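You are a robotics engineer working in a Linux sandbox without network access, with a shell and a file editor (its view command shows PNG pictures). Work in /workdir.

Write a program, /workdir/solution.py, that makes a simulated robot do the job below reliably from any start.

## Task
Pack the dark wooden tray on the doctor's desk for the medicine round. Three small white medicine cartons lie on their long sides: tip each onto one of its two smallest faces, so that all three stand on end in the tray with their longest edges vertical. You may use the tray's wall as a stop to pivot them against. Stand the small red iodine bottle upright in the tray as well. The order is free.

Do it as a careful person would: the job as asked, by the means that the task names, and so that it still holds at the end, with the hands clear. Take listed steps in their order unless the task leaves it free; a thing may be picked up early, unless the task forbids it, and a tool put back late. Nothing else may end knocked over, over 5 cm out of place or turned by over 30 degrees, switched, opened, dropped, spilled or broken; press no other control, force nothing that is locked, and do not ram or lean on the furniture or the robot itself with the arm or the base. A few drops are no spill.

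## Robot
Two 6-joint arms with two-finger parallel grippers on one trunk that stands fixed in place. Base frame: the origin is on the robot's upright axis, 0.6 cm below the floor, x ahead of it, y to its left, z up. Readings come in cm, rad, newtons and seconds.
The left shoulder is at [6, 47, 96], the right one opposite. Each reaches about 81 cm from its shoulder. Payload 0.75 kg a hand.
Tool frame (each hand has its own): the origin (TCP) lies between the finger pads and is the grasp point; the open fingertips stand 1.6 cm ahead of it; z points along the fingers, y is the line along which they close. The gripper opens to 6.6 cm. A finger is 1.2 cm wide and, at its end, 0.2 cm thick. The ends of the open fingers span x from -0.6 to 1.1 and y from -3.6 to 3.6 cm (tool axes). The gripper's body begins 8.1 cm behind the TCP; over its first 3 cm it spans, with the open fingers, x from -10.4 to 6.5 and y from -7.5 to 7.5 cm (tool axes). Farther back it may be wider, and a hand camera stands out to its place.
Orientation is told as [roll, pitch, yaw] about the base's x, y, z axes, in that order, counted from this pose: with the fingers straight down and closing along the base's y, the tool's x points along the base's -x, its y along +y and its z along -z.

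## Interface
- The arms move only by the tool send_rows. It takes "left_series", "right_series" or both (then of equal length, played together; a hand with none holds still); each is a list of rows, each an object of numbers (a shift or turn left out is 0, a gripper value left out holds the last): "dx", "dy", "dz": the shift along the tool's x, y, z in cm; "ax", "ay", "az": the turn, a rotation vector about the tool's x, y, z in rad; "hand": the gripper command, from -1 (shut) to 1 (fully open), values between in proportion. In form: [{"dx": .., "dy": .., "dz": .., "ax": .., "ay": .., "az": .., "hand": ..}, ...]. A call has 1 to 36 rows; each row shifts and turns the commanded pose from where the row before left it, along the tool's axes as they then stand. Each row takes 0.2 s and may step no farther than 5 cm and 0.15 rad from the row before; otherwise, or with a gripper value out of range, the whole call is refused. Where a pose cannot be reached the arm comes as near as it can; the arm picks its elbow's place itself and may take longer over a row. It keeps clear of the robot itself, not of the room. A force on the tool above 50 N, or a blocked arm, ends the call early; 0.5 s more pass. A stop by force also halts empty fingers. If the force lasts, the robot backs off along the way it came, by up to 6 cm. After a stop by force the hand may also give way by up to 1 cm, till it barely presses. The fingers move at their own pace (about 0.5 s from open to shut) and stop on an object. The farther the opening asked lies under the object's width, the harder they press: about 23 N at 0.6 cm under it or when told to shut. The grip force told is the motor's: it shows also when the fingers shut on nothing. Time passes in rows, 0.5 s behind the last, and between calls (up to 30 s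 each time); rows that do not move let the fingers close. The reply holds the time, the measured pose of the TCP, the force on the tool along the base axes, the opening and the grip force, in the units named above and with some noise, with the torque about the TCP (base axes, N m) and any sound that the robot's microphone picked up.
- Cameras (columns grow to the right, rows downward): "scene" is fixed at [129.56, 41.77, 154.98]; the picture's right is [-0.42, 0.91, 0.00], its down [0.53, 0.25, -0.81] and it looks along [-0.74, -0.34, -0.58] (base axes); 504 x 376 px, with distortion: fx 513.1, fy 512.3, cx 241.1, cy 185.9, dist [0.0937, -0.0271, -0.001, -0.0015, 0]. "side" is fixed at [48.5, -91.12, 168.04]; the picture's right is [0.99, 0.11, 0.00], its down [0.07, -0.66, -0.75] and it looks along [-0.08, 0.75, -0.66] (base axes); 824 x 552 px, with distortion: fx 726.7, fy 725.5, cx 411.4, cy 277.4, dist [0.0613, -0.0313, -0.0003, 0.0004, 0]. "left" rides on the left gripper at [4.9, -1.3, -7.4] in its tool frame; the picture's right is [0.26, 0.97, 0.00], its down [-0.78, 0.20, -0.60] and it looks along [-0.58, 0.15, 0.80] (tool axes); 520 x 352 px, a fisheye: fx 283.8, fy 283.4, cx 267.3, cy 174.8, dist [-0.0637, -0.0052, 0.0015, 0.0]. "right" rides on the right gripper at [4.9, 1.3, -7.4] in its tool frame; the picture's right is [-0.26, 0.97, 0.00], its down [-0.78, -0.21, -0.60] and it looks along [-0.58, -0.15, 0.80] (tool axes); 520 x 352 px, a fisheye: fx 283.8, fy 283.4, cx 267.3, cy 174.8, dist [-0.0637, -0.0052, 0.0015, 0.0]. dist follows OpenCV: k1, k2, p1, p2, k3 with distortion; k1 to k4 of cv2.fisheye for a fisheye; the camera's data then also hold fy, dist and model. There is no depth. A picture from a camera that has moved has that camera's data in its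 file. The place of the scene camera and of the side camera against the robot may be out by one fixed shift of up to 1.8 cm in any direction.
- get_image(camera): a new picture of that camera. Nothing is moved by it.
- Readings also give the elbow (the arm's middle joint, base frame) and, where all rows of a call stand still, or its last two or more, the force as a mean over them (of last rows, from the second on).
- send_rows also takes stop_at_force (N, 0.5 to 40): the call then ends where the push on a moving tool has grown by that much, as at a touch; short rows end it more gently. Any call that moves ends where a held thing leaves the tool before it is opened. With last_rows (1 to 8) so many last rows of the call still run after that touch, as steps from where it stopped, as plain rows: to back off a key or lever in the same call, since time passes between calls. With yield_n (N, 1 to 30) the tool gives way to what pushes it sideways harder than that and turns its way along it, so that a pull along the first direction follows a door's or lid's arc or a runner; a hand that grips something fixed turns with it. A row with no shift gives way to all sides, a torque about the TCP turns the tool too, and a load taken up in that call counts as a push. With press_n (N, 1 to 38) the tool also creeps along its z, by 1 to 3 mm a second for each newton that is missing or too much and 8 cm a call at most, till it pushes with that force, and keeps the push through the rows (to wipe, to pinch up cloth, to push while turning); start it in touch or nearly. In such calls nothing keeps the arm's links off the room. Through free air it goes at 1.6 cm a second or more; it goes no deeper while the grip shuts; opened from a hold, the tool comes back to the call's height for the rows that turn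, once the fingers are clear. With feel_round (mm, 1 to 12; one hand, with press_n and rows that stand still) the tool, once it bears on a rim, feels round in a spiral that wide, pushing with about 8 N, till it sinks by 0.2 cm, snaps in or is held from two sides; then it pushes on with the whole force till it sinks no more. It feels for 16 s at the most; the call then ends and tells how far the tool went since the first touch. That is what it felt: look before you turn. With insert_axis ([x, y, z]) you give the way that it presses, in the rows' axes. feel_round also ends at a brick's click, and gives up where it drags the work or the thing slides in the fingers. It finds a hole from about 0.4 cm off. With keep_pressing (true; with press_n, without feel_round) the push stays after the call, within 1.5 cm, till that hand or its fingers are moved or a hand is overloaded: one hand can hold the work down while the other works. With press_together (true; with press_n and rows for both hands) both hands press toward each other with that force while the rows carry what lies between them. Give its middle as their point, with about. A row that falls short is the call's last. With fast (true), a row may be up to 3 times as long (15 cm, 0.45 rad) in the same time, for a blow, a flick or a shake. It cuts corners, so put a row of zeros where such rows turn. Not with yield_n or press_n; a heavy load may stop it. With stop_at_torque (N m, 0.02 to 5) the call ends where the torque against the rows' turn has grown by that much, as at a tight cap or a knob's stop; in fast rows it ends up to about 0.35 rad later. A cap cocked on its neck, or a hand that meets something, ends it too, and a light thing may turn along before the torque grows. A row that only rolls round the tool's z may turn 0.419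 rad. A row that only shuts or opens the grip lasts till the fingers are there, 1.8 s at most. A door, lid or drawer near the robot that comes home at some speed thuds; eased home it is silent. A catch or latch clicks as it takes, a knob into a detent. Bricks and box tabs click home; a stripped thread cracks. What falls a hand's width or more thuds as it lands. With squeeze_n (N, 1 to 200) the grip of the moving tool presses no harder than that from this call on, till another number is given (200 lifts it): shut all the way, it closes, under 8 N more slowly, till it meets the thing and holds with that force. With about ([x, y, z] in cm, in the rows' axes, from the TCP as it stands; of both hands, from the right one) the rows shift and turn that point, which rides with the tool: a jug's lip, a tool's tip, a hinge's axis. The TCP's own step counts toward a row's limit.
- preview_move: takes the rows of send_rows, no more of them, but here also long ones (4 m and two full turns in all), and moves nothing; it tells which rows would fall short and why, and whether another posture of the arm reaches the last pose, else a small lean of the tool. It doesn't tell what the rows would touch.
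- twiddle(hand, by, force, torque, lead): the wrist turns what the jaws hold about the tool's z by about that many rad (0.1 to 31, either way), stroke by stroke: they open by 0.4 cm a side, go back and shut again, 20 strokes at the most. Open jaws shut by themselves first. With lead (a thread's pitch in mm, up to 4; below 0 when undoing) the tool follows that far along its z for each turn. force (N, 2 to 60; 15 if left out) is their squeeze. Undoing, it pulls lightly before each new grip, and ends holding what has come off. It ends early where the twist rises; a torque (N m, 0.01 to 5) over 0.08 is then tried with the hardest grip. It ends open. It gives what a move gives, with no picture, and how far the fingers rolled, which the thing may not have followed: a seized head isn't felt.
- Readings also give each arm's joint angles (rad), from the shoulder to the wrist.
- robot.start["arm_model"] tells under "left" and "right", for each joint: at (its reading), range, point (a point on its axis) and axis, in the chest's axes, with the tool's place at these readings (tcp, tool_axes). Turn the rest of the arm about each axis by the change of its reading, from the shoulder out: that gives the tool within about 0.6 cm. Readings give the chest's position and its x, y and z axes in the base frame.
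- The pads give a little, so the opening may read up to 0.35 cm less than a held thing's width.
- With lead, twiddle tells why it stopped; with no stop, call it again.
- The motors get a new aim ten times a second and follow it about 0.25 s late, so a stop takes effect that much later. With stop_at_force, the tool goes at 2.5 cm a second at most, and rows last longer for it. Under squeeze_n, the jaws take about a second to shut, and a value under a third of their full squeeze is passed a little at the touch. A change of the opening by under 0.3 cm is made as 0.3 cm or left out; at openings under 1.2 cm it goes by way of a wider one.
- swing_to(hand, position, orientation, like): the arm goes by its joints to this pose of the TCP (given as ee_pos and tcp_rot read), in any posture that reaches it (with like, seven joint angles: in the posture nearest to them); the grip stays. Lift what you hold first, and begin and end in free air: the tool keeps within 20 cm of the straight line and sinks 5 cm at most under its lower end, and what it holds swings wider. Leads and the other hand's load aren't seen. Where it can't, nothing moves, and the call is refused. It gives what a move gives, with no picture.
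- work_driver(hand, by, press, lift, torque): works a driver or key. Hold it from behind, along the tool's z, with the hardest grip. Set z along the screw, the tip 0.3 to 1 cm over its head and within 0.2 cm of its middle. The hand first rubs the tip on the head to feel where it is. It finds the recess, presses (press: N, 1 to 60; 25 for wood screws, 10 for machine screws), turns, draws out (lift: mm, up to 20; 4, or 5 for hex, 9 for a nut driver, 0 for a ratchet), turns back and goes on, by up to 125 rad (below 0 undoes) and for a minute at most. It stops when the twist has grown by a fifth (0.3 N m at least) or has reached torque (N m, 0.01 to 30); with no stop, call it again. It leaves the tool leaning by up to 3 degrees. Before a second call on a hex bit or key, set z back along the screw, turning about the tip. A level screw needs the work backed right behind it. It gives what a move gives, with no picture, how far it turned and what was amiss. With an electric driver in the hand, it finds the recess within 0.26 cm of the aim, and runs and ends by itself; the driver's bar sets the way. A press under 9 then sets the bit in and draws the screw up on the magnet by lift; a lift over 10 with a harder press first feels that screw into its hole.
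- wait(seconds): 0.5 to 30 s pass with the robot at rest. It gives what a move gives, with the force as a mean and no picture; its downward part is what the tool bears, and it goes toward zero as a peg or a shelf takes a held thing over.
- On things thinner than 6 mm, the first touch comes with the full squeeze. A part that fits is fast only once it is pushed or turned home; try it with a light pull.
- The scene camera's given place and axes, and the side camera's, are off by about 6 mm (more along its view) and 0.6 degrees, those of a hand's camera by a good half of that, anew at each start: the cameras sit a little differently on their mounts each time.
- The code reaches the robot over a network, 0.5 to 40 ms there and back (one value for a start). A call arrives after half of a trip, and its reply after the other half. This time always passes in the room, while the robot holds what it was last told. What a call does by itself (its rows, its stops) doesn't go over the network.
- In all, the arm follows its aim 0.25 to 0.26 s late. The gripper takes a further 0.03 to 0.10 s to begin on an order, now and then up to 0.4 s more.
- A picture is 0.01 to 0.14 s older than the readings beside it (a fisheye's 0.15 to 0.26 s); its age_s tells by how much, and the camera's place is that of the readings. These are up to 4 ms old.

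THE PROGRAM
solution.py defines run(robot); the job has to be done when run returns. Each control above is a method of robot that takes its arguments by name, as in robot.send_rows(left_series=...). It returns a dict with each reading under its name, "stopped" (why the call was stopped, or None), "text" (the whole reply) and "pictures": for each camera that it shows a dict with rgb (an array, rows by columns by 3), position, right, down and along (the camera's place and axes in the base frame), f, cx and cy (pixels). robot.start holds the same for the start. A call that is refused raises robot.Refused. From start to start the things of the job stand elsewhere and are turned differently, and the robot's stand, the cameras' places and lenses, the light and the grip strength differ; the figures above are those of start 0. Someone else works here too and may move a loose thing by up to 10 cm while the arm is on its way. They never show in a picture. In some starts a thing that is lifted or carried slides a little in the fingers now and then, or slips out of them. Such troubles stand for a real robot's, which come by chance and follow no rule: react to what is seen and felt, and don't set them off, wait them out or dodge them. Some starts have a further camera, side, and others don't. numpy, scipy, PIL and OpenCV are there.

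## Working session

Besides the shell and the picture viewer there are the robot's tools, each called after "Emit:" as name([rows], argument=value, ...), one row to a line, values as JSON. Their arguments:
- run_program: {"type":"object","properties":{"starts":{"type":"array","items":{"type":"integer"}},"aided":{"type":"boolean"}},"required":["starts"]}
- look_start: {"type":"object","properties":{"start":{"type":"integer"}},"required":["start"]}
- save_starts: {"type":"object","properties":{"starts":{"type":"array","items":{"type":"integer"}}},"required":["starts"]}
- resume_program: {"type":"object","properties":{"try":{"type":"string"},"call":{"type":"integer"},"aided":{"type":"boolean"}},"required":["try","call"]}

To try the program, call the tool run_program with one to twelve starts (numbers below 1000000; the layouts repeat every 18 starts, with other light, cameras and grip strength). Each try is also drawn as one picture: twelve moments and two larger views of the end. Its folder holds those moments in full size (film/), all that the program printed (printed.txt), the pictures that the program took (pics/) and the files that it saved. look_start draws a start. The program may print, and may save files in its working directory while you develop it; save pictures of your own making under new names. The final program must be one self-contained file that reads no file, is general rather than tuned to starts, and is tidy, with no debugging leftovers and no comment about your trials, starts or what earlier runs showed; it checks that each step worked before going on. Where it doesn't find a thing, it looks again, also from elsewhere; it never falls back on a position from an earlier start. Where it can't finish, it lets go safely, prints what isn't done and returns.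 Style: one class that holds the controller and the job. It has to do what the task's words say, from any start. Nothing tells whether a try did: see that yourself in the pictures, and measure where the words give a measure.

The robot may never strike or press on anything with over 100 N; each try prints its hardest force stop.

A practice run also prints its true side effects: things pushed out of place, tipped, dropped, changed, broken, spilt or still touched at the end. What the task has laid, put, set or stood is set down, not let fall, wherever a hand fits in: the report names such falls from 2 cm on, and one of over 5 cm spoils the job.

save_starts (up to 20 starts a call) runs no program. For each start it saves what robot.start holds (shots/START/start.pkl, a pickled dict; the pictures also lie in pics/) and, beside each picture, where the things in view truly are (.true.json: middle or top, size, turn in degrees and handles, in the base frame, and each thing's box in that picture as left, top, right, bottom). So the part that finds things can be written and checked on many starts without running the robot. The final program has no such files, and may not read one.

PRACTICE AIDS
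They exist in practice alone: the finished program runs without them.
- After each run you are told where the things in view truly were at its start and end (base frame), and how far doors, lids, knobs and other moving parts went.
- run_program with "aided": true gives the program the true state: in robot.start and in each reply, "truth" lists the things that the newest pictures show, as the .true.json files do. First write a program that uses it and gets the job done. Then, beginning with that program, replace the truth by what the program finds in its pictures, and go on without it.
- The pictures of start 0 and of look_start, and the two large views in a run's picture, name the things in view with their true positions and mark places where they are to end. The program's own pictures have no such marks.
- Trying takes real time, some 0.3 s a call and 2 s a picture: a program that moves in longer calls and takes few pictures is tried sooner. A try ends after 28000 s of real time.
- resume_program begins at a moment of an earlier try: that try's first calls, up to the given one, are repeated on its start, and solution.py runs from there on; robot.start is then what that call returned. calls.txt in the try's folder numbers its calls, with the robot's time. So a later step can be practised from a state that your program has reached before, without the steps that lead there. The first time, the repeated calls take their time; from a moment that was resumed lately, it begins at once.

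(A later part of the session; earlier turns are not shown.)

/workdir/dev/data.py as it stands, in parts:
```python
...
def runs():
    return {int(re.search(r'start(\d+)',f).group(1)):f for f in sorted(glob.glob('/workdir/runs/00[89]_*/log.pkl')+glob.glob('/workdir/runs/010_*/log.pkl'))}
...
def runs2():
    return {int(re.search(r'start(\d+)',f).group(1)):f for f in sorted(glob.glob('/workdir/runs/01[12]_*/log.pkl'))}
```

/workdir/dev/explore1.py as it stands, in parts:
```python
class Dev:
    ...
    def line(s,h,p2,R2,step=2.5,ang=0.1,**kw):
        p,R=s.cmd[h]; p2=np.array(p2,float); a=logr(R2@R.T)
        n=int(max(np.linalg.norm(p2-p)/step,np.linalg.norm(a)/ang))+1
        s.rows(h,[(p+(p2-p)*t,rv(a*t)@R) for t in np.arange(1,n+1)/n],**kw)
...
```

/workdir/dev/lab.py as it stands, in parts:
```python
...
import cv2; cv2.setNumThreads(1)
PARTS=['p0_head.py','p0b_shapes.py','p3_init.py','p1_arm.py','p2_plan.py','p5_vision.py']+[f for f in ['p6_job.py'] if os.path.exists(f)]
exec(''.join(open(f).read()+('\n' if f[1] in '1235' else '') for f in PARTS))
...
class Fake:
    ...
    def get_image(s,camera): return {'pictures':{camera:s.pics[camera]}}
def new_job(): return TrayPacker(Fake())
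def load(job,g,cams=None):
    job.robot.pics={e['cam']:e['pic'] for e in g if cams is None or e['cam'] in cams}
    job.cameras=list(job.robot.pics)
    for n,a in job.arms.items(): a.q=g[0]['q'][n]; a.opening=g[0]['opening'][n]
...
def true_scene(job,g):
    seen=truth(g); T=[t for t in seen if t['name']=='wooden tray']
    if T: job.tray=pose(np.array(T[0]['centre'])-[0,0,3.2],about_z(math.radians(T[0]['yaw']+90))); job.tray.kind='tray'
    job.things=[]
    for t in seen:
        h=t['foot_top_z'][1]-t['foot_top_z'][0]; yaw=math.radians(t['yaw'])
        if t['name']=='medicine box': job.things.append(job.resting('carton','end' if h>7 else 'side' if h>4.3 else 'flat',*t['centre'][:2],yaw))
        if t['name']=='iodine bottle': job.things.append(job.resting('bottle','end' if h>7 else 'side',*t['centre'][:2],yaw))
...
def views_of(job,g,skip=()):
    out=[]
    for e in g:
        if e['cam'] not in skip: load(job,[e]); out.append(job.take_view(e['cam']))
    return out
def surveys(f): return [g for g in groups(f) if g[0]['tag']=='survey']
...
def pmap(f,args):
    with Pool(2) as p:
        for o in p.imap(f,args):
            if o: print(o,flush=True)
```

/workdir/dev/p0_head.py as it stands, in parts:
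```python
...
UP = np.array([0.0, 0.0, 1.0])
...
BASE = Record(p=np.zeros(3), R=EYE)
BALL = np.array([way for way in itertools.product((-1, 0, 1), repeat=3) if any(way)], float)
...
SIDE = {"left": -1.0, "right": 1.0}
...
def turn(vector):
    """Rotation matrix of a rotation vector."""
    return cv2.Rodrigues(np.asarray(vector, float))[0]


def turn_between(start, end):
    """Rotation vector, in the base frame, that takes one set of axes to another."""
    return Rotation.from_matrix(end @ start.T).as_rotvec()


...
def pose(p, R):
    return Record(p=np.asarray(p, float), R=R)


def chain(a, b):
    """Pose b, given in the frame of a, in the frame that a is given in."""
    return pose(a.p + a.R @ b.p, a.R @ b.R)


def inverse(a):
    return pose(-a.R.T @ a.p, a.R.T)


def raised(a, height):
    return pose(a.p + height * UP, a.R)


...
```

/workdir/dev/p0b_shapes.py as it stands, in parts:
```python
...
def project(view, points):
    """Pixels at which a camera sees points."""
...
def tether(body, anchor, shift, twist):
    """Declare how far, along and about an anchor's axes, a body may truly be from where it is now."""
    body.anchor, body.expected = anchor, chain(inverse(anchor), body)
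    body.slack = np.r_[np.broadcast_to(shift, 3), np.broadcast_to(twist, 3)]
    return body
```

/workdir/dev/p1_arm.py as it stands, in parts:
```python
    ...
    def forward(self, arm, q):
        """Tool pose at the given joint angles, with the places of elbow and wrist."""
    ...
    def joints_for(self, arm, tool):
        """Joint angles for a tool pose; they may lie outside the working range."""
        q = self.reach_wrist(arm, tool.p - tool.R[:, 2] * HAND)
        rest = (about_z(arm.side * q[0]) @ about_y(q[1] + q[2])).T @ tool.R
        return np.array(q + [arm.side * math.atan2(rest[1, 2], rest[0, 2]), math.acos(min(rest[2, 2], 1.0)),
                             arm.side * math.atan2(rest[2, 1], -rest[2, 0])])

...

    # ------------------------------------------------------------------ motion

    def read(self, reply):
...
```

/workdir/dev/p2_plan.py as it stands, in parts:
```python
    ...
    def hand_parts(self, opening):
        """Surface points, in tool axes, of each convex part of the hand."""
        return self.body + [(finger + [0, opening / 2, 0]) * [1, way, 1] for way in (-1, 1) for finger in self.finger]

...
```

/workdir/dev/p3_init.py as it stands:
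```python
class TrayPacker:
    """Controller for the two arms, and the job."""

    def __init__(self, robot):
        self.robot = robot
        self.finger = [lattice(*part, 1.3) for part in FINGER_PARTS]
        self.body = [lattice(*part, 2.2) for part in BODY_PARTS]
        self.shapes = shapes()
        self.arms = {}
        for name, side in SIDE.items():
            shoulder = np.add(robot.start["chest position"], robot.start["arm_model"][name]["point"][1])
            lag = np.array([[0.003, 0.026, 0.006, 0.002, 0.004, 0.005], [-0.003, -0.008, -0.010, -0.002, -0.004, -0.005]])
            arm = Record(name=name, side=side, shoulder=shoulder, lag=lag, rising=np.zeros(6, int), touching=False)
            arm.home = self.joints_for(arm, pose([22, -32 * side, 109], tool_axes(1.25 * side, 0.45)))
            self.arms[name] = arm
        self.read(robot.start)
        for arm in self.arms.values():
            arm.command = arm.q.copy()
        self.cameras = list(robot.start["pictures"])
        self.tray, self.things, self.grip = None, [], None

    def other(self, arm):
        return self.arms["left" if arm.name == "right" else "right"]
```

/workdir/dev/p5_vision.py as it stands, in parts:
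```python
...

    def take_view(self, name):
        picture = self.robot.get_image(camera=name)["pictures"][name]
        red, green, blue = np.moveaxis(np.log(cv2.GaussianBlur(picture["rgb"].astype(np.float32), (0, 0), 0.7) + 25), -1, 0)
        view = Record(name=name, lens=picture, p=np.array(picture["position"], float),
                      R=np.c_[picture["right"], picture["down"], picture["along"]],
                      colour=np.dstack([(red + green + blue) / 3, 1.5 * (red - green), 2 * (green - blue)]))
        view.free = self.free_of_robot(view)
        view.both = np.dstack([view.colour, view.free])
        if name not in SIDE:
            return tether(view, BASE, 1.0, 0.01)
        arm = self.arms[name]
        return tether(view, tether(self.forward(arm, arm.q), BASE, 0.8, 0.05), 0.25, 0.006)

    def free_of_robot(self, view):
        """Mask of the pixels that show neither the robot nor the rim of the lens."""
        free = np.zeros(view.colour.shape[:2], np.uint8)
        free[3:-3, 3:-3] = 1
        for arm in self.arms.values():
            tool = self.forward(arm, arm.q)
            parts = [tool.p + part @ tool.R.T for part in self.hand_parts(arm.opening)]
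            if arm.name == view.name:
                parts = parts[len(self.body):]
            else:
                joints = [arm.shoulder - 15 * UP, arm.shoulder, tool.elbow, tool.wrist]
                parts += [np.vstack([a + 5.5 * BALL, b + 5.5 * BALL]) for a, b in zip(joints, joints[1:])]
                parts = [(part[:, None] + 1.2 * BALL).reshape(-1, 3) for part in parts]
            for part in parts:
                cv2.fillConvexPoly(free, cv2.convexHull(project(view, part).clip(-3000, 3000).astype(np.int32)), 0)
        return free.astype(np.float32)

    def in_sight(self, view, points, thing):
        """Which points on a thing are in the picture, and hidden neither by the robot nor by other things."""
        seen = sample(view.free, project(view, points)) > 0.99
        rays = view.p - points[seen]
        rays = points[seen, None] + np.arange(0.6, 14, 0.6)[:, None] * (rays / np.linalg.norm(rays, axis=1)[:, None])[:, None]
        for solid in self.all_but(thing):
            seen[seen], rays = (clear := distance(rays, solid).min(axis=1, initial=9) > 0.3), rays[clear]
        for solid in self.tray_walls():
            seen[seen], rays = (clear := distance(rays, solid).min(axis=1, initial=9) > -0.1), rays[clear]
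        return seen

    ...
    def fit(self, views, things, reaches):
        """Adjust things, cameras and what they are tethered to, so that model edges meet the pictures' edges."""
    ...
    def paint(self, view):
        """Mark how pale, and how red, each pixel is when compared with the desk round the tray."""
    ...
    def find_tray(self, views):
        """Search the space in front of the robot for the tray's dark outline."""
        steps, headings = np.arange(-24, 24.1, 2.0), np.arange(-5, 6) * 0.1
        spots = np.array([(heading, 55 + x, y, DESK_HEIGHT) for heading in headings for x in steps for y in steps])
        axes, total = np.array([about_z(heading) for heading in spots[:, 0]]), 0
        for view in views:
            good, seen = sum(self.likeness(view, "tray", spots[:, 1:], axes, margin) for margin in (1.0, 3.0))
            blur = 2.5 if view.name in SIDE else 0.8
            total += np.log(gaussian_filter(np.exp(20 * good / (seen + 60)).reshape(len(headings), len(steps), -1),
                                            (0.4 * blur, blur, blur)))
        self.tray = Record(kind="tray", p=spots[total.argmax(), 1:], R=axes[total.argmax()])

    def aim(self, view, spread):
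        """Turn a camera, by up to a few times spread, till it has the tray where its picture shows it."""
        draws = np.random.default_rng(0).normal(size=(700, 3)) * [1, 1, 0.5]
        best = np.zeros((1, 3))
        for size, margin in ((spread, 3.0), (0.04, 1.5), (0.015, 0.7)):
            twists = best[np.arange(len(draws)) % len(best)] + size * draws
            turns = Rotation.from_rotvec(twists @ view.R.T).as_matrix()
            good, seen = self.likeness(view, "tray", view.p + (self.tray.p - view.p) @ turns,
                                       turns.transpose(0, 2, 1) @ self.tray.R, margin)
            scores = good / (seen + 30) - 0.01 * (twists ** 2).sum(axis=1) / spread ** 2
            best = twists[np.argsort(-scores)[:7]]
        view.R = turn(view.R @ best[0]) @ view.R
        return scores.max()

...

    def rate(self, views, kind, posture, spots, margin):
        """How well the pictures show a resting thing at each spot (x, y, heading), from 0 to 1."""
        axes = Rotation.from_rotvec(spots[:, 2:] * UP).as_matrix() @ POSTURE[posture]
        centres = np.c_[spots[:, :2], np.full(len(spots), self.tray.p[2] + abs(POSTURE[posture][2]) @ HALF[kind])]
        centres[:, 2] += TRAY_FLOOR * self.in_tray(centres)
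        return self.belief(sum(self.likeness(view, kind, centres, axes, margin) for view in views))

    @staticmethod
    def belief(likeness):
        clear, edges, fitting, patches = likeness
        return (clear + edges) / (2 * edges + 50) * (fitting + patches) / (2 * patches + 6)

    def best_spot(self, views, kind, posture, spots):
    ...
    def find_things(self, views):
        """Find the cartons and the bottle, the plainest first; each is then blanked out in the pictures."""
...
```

View /workdir/v/a.png

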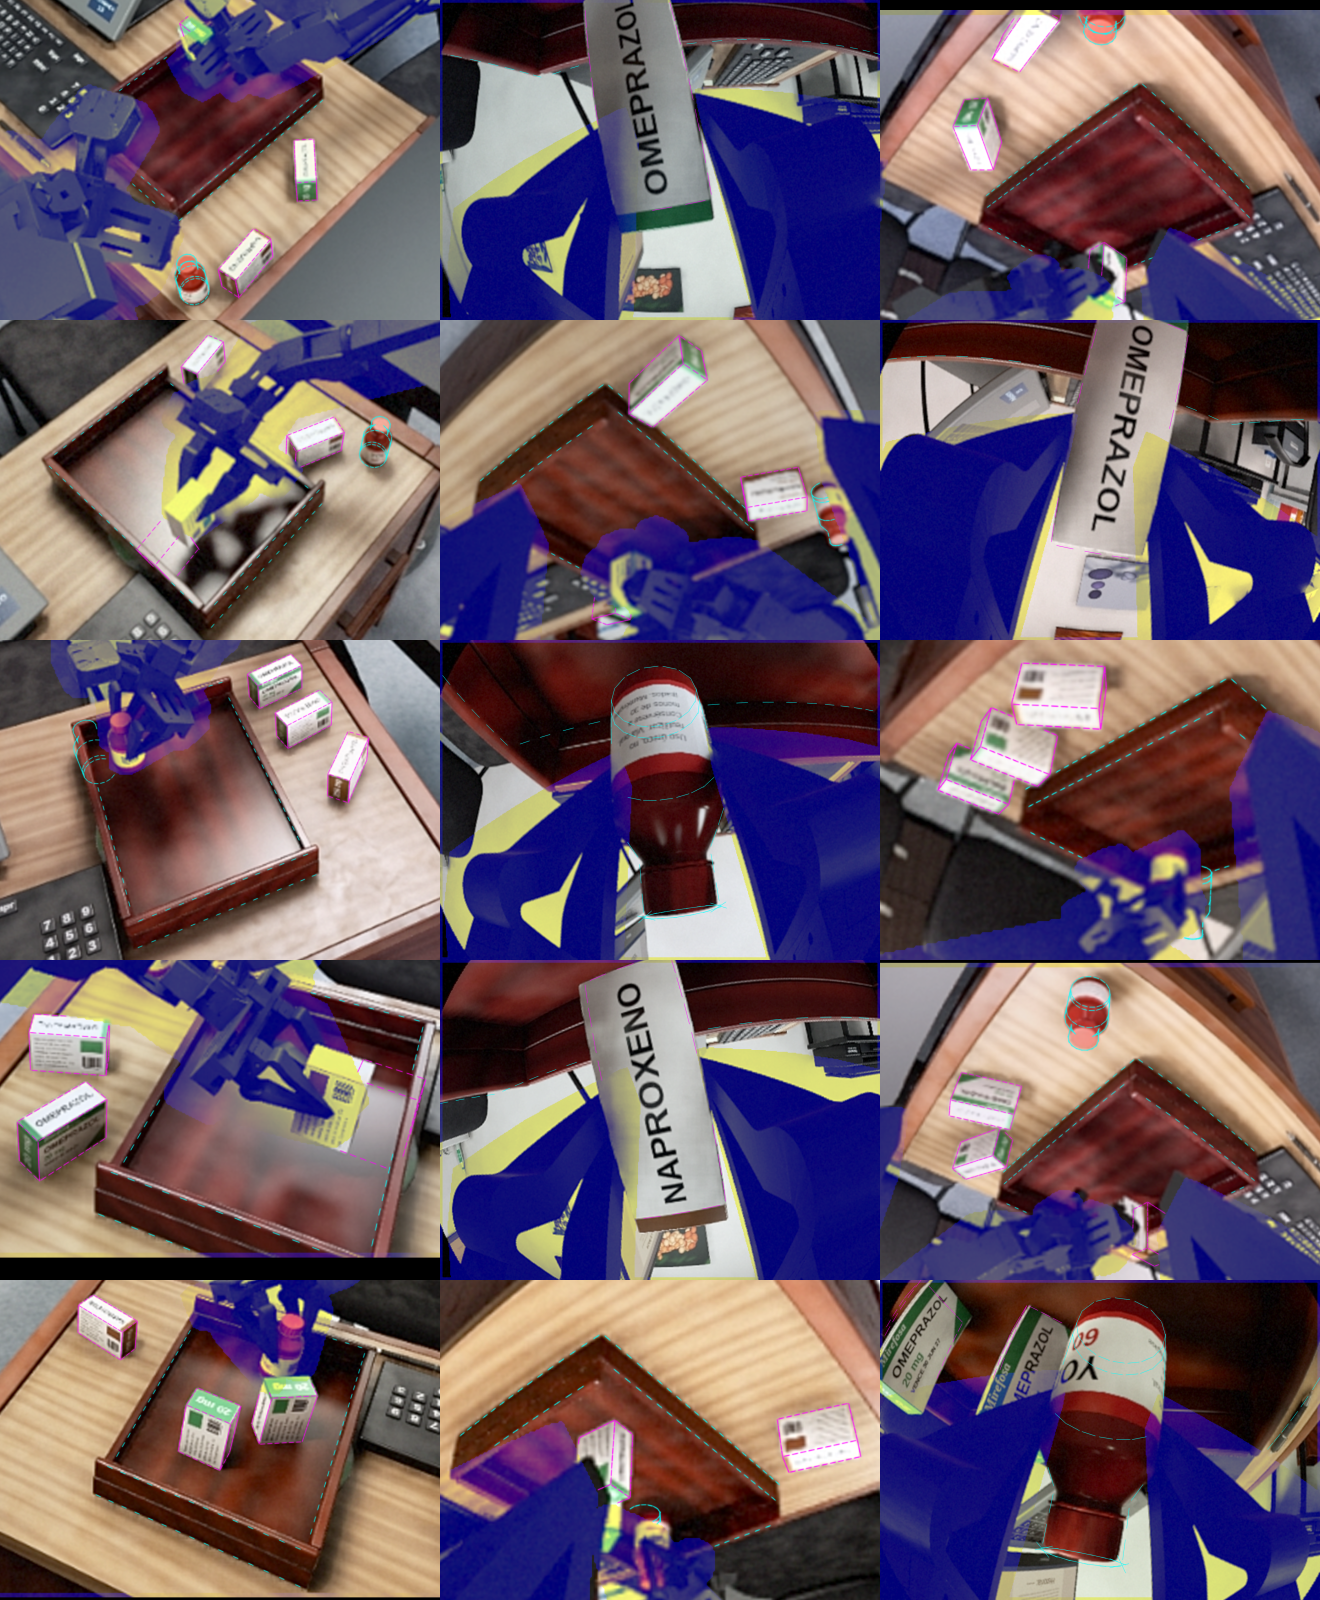

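```bash
cd /workdir/dev; python - <<'EOF'
s=open('p1_arm.py').read()
s=s.replace('''    # ------------------------------------------------------------------ motion
''','''    def error_terms(self, arm, q):
        """How far each unknown error of an arm, at its usual size, shifts and turns the tool."""
        tool, nudged = self.forward(arm, q), [self.forward(arm, q + 1e-4 * joint) for joint in np.eye(6)]
        by_joint = np.array([np.r_[other.p - tool.p, turn_between(tool.R, other.R)] for other in nudged]).T / 1e-4
        return np.c_[by_joint * [0.02, 0.02, 0.02, 0.05, 0.04, 0.05], 0.6 * np.eye(6, 3), 0.3 * np.eye(6, 3) @ tool.R]

    def note_sighting(self, arm, q, tool):
        """Remember where the tool was seen to be at these joint readings."""
        read = self.forward(arm, q)
        arm.sightings.append((q, self.error_terms(arm, q), np.r_[tool.p - read.p, turn_between(read.R, tool.R)]))

    def corrected(self, arm, q, tool, way=1):
        """A read tool pose as it truly is (or the reverse, for way -1), by regression on the arm's sightings."""
        if not arm.sightings:
            return tool
        joints, terms, errors = zip(*arm.sightings, (q, self.error_terms(arm, q), []))
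        joints, terms = np.array(joints), np.vstack(terms)
        alike = np.exp(-((joints - joints[:, None]) ** 2).sum(axis=2)) + 0.15 * np.eye(len(joints))
        spread = terms @ terms.T + np.kron(alike, np.diag(np.repeat([0.35, 0.015], 3) ** 2))
        error = way * spread[-6:, :-6] @ np.linalg.solve(spread[:-6, :-6], np.concatenate(errors))
        return pose(tool.p + error[:3], turn(error[3:]) @ tool.R)

    def tool_of(self, arm):
        """Where the tool truly is."""
        return self.corrected(arm, arm.q, self.forward(arm, arm.q))

    def as_read(self, arm, tool):
        """What the joints will read when the tool is truly at this pose."""
        return self.corrected(arm, self.joints_for(arm, tool), tool, -1)

    # ------------------------------------------------------------------ motion
''')
open('p1_arm.py','w').write(s)
s=open('p3_init.py').read()
s=s.replace("touching=False)","touching=False,\n                         sightings=[])").replace("self.tray, self.things, self.grip = None, [], None","self.tray, self.things, self.grip, self.mounts = None, [], None, {}")
open('p3_init.py','w').write(s)
s=open('p0b_shapes.py').read()
open('p0b_shapes.py','w').write(s)
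s=open('p0_head.py').read()
s=s.replace('''def raised(a, height):''','''def put(body, place):
    body.p, body.R = place.p, place.R
    return body


def raised(a, height):''')
open('p0_head.py','w').write(s)

s=open('p5_vision.py').read()
a=s.index("    def take_view"); b=s.index("    def in_sight")
s=s[:a]+'''    def take_view(self, name):
        """A picture, with its camera tethered to where that is believed to be."""
        picture = self.robot.get_image(camera=name)["pictures"][name]
        red, green, blue = np.moveaxis(np.log(cv2.GaussianBlur(picture["rgb"].astype(np.float32), (0, 0), 0.7) + 25), -1, 0)
        view = Record(name=name, lens=picture, p=np.array(picture["position"], float),
                      R=np.c_[picture["right"], picture["down"], picture["along"]],
                      colour=np.dstack([(red + green + blue) / 3, 1.5 * (red - green), 2 * (green - blue)]))
        if name in self.arms:
            arm = self.arms[name]
            tool = tether(self.tool_of(arm), BASE, 0.7, 0.025 if arm.sightings else 0.06)
            view.q, mount = arm.q, chain(inverse(self.forward(arm, arm.q)), view)
            tether(put(view, chain(tool, mount)), tool, 0.05, 0.002)
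        elif name in self.mounts:
            tether(put(view, self.mounts[name]), BASE, 0.05, 0.001)
        else:
            tether(view, BASE, 1.0, 0.01)
        view.free = self.free_of_robot(view)
        view.both = np.dstack([view.colour, view.free])
        return view

    def free_of_robot(self, view):
        """Mask of the pixels that the robot doesn't fill; slim fingers seen from afar don't count."""
        free = np.zeros(view.colour.shape[:2], np.uint8)
        free[3:-3, 3:-3] = 1
        for arm in self.arms.values():
            tool, links = self.tool_of(arm), self.forward(arm, arm.q)
            parts = [tool.p + part @ tool.R.T for part in self.hand_parts(arm.opening)]
            if arm.name == view.name:
                parts = parts[len(self.body):]
            else:
                joints = [arm.shoulder - 15 * UP, arm.shoulder, links.elbow, links.wrist]
                parts = [(part[:, None] + 0.8 * BALL).reshape(-1, 3) for part in parts[:len(self.body)]]
                parts += [np.vstack([a + 6 * BALL, b + 6 * BALL]) for a, b in zip(joints, joints[1:])]
            for part in parts:
                cv2.fillConvexPoly(free, cv2.convexHull(project(view, part).clip(-3000, 3000).astype(np.int32)), 0)
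        return free.astype(np.float32)

'''+s[b:]
a=s.index("    def aim("); b=s.index("    def rate(")
s=s[:a]+'''    def aim(self, view, thing, spread):
        """Turn a camera, by up to a few times spread, till it has a thing where its picture shows it."""
        draws = np.random.default_rng(0).normal(size=(700, 3)) * [1, 1, 0.5]
        best, distant = np.zeros((1, 3)), np.linalg.norm(thing.p - view.p)
        for size, margin in ((spread, 0.06), (0.035, 0.03), (0.015, 0.016)):
            twists = np.resize(best, draws.shape) + size * draws
            turns = Rotation.from_rotvec(twists @ view.R.T).as_matrix()
            likeness = self.likeness(view, thing.kind, view.p + (thing.p - view.p) @ turns,
                                     turns.transpose(0, 2, 1) @ thing.R, margin * distant)
            best = twists[np.argsort(0.01 * (twists ** 2).sum(axis=1) / spread ** 2 - self.belief(likeness, 0.6))[:7]]
        view.R = turn(view.R @ best[0]) @ view.R

    def register(self, views):
        """Find the tray, and with it where the cameras truly were."""
        self.things = []
        self.find_tray(views)
        tether(self.tray, BASE, [99, 99, 2], [1e-4, 1e-4, 9])
        hand_views = [view for view in views if view.name in self.arms]
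        for view in hand_views:
            self.aim(view, self.tray, 2 * view.anchor.slack[3])
        self.fit(hand_views, [self.tray], [1.5, 1, 1, 0.7, 0.5])
        for view in views:
            if view.name not in self.mounts:
                self.aim(view, self.tray, 0.03)
        self.fit(views, [self.tray], [1, 0.7, 0.5, 0.3, 0.2, 0.2])
        for view in views:
            self.paint(view)

'''+s[b:]
s=s.replace('''        return self.belief(sum(self.likeness(view, kind, centres, axes, margin) for view in views))

    @staticmethod
    def belief(likeness):
        clear, edges, fitting, patches = likeness
        return (clear + edges) / (2 * edges + 50) * (fitting + patches) / (2 * patches + 6)
''','''        return self.belief(sum(self.likeness(view, kind, centres, axes, margin) for view in views), 1.0)

    @staticmethod
    def belief(likeness, caution):
        """One figure for a likeness; with caution, the little that is seen of a thing counts for less."""
        if len(likeness) == 2:
            return likeness[0] / (likeness[1] + 50 * caution)
        clear, edges, fitting, patches = likeness
        return (clear + edges) / (2 * edges + 50 * caution) * (fitting + patches) / (2 * patches + 6 * caution)
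''').replace("np.exp(20 * good / (seen + 60))","np.exp(20 * self.belief(likeness, 1.2))").replace("good, seen = sum(self.likeness(view, \"tray\"","likeness = sum(self.likeness(view, \"tray\"")
s+='''
    def make_out(self, views):
        """Work out the whole scene from these pictures."""
        self.register(views)
        self.find_things(views)
        for thing in self.things:
            tether(thing, self.tray, [2, 2, 0.1], [0.02, 0.02, 0.5])
        self.fit(views, [self.tray] + self.things, [0.5, 0.4, 0.3, 0.2, 0.15, 0.1])
        for view in views:
            if view.name in self.arms:
                self.note_sighting(self.arms[view.name], view.q, view.anchor)
            else:
                self.mounts[view.name] = pose(view.p, view.R)
'''
open('p5_vision.py','w').write(s)
EOF
cat > t23.py <<'EOF'
from lab import *
import copy
R={**runs(),**runs2()}
def start_job(s): 
    job=new_job(); j=TrayPacker(Record(start=pickle.load(open(f'../shots/{s}/start.pkl','rb')))); j.robot=job.robot; return j
def scenes(s,skip):
    f=f'/tmp/sc_{s}_{len(skip)}.pkl'
    if not os.path.exists(f):
        job=start_job(s); out=[]
        for g in surveys(R[s]):
            n={a:len(job.arms[a].sightings) for a in SIDE}
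            job.make_out(views_of(job,g,skip))
            out.append(copy.deepcopy((job.tray,job.things,job.mounts,{a:job.arms[a].sightings[n[a]:] for a in SIDE})))
        pickle.dump(out,open(f,'wb'))
    return pickle.load(open(f,'rb'))
def one(s):
    job=start_job(s); out=[]; t0=time.time()
    for i,(g,(tray,things,_,_)) in enumerate(zip(surveys(R[s]),scenes(s,sys.argv[1].split(',')[1:]))):
        true_scene(job,g); T=job.tray; line=[]; worst=0
        for t in things:
            q=chain(T,chain(inverse(tray),t)); o=min((o for o in job.things if o.kind==t.kind),key=lambda o:np.linalg.norm((o.p-q.p)[:2]),default=t)
            e=np.linalg.norm((o.p-q.p)[:2]); worst=max(worst,e)
            if e>0.8 or o.posture!=t.posture: line.append(f'!!{t.kind[0]}{t.posture}/{o.posture} {e:.1f} {t.found[0][0]:.2f}')
        out.append(f"{worst:.1f} {min(t.found[0][0] for t in things):.2f} {' '.join(line)}")
    return f"{s} {time.time()-t0:.0f}s {tray.p-T.p} "+' | '.join(out)
if __name__=='__main__': pmap(one,list(R))
EOF
time python t23.py x,side
```

```text
0 13s [ 0.08 -0.52 -1.36] 21.0 0.31 !!cend/side 21.0 0.31 | 0.7 0.34  | 21.0 0.30 !!cend/side 21.0 0.30 | 0.8 0.27 !!cend/end 0.8 0.27 | 33.4 0.26 !!cflat/end 1.4 0.29 !!cend/end 33.4 0.26
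2 14s [-0.18  0.87 -2.28] 1.3 0.31 !!cflat/side 1.3 0.31 | 0.8 0.38 !!cside/side 0.8 0.38 | 0.9 0.32 !!cend/end 0.9 0.32 | 1.0 0.32 !!cend/end 1.0 0.32 | 1.3 0.28 !!cflat/end 1.3 0.28
3 15s [ 0.34  0.17 -0.14] 0.3 0.27  | 0.2 0.26  | 0.2 0.25  | 29.2 0.24 !!cside/end 29.2 0.24 | 0.2 0.37 
4 15s [-0.42 -0.67  0.16] 0.5 0.44  | 1.0 0.45 !!cend/end 0.8 0.57 !!cside/side 1.0 0.49 | 0.5 0.45  | 0.7 0.49  | 0.9 0.45 !!cend/end 0.9 0.49
5 17s [-0.77 -0.04 -0.46] 0.8 0.36 !!cside/side 0.8 0.36 | 0.5 0.36 !!cend/side 0.3 0.44 | 0.3 0.45  | 1.0 0.48 !!cend/side 1.0 0.49 | 0.6 0.44  | 2.5 0.40 !!cend/end 0.8 0.45 !!cside/end 2.5 0.42
6 14s [-0.44  0.15  0.21] 2.2 0.32 !!cside/side 2.1 0.38 !!cside/side 2.1 0.37 !!cside/side 2.2 0.34 !!bend/end 2.2 0.32 | 0.2 0.41  | 20.2 0.22 !!cside/side 20.2 0.22 | 20.8 0.21 !!cflat/side 20.8 0.21 | 33.9 0.21 !!cflat/end 33.9 0.21
7 11s [ 0.28 -0.69 -1.22] 0.3 0.36  | 0.4 0.38  | 0.4 0.38  | 0.5 0.38 
8 14s [-0.88 -0.96 -0.71] 0.6 0.34  | 0.3 0.42  | 0.3 0.38  | 0.8 0.36 !!cend/end 0.8 0.36 | 26.7 0.35 !!cend/end 1.2 0.47 !!cend/end 1.5 0.35 !!cflat/end 26.7 0.35
10 13s [ 0.68 -0.18  0.77] 0.3 0.33  | 0.2 0.34  | 13.7 0.33 !!cflat/side 13.7 0.33 | 30.6 0.34 !!cend/end 1.1 0.35 !!cflat/end 30.6 0.34 | 1.6 0.33 !!cend/end 1.6 0.33
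11 14s [-0.46  0.08 -0.22] 0.2 0.35  | 0.3 0.37  | 27.5 0.39 !!cflat/end 27.5 0.39 | 27.5 0.38 !!cflat/end 27.5 0.38 | 0.3 0.46 
12 13s [-0.59  0.04  0.18] 0.3 0.29  | 0.2 0.46  | 0.2 0.44  | 0.2 0.38  | 0.3 0.37 
13 21s [ 0.21 -0.98  0.11] 0.5 0.37  | 0.4 0.38  | 0.4 0.34  | 16.0 0.28 !!cside/side 16.0 0.28 | 0.6 0.31  | 1.5 0.28 !!cend/end 1.5 0.28 | 28.0 0.26 !!cside/end 28.0 0.26 | 0.5 0.33 
14 14s [ 0.13  0.08 -0.29] 0.3 0.30  | 0.6 0.39  | 0.7 0.40 !!cside/end 0.7 0.42 | 0.8 0.39 !!cside/end 0.8 0.39 | 0.5 0.34 !!cside/end 0.1 0.34
15 15s [ 0.32 -0.05  0.3 ] 0.3 0.44  | 0.4 0.36  | 0.7 0.38  | 0.5 0.35 !!cside/end 0.5 0.35 | 1.4 0.28 !!cside/end 0.5 0.42 !!cend/end 1.4 0.28
16 14s [ 0.21 -0.06  0.03] 0.2 0.31  | 0.3 0.46  | 0.2 0.43  | 0.5 0.37  | 0.3 0.34 
17 15s [-0.17 -0.41 -0.84] 0.7 0.38  | 0.3 0.41  | 0.2 0.41  | 0.4 0.42  | 3.3 0.40 !!cside/end 3.3 0.40
19 15s [-0.3  -0.79 -0.31] 0.3 0.39  | 11.4 0.33 !!cflat/side 11.4 0.33 | 13.6 0.34 !!cflat/side 13.6 0.34 | 13.7 0.30 !!cflat/side 13.7 0.30 | 31.6 0.32 !!cside/end 4.8 0.34 !!cflat/end 31.6 0.32
20 24s [ 0.19  0.13 -0.01] 0.5 0.39  | 0.3 0.42  | 0.5 0.41  | 0.7 0.41 !!cside/end 0.5 0.43
21 31s [-1.46  0.53  0.1 ] 0.1 0.38  | 0.3 0.43  | 0.2 0.41  | 0.2 0.40  | 0.2 0.56 
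22 37s [-1.18  0.4   0.49] 0.5 0.37  | 0.5 0.35  | 0.5 0.35  | 0.4 0.33  | 0.4 0.36  | 0.4 0.31 
23 29s [ 0.12  0.21 -0.79] 0.4 0.45  | 0.2 0.45  | 0.2 0.46  | 0.2 0.58  | 0.2 0.60 
24 24s [-0.62 -0.06 -0.08] 0.4 0.41  | 0.3 0.45  | 0.5 0.54  | 0.7 0.54 
25 35s [-0.14 -0.54  0.11] 0.4 0.47  | 0.5 0.47  | 0.5 0.45  | 0.5 0.41  | 0.5 0.44  | 0.2 0.42 
26 29s [-0.72 -0.19  0.55] 0.2 0.52  | 0.2 0.49  | 0.2 0.49  | 0.2 0.52  | 0.2 0.64 
27 29s [0.12 0.4  0.72] 0.2 0.39  | 0.2 0.38  | 0.2 0.45  | 0.2 0.47  | 0.3 0.41 
28 29s [-0.72 -0.74 -0.7 ] 0.3 0.50  | 0.5 0.52  | 0.5 0.49  | 0.4 0.52  | 0.6 0.51 
29 36s [-1.76 -0.11 -0.64] 0.1 0.44  | 0.2 0.43  | 0.4 0.55 !!cflat/side 0.4 0.55 | 0.3 0.54  | 0.3 0.57  | 0.2 0.63 
30 29s [-0.35 -0.46 -0.19] 0.3 0.45  | 0.3 0.49  | 0.2 0.48  | 0.4 0.45  | 0.4 0.49 
31 35s [-0.25  0.1  -0.01] 0.3 0.52  | 0.3 0.53  | 0.4 0.52  | 0.3 0.55  | 0.2 0.55  | 0.3 0.53 
32 30s [-0.76 -0.19  0.08] 0.5 0.50  | 0.3 0.51  | 0.4 0.50  | 0.4 0.50  | 0.2 0.50 
33 28s [-1.08 -0.18 -0.36] 0.3 0.46  | 0.3 0.52  | 0.3 0.54  | 0.5 0.50  | 0.1 0.60 
real	5m46.228s
user	10m1.432s
sys	0m57.585s
```

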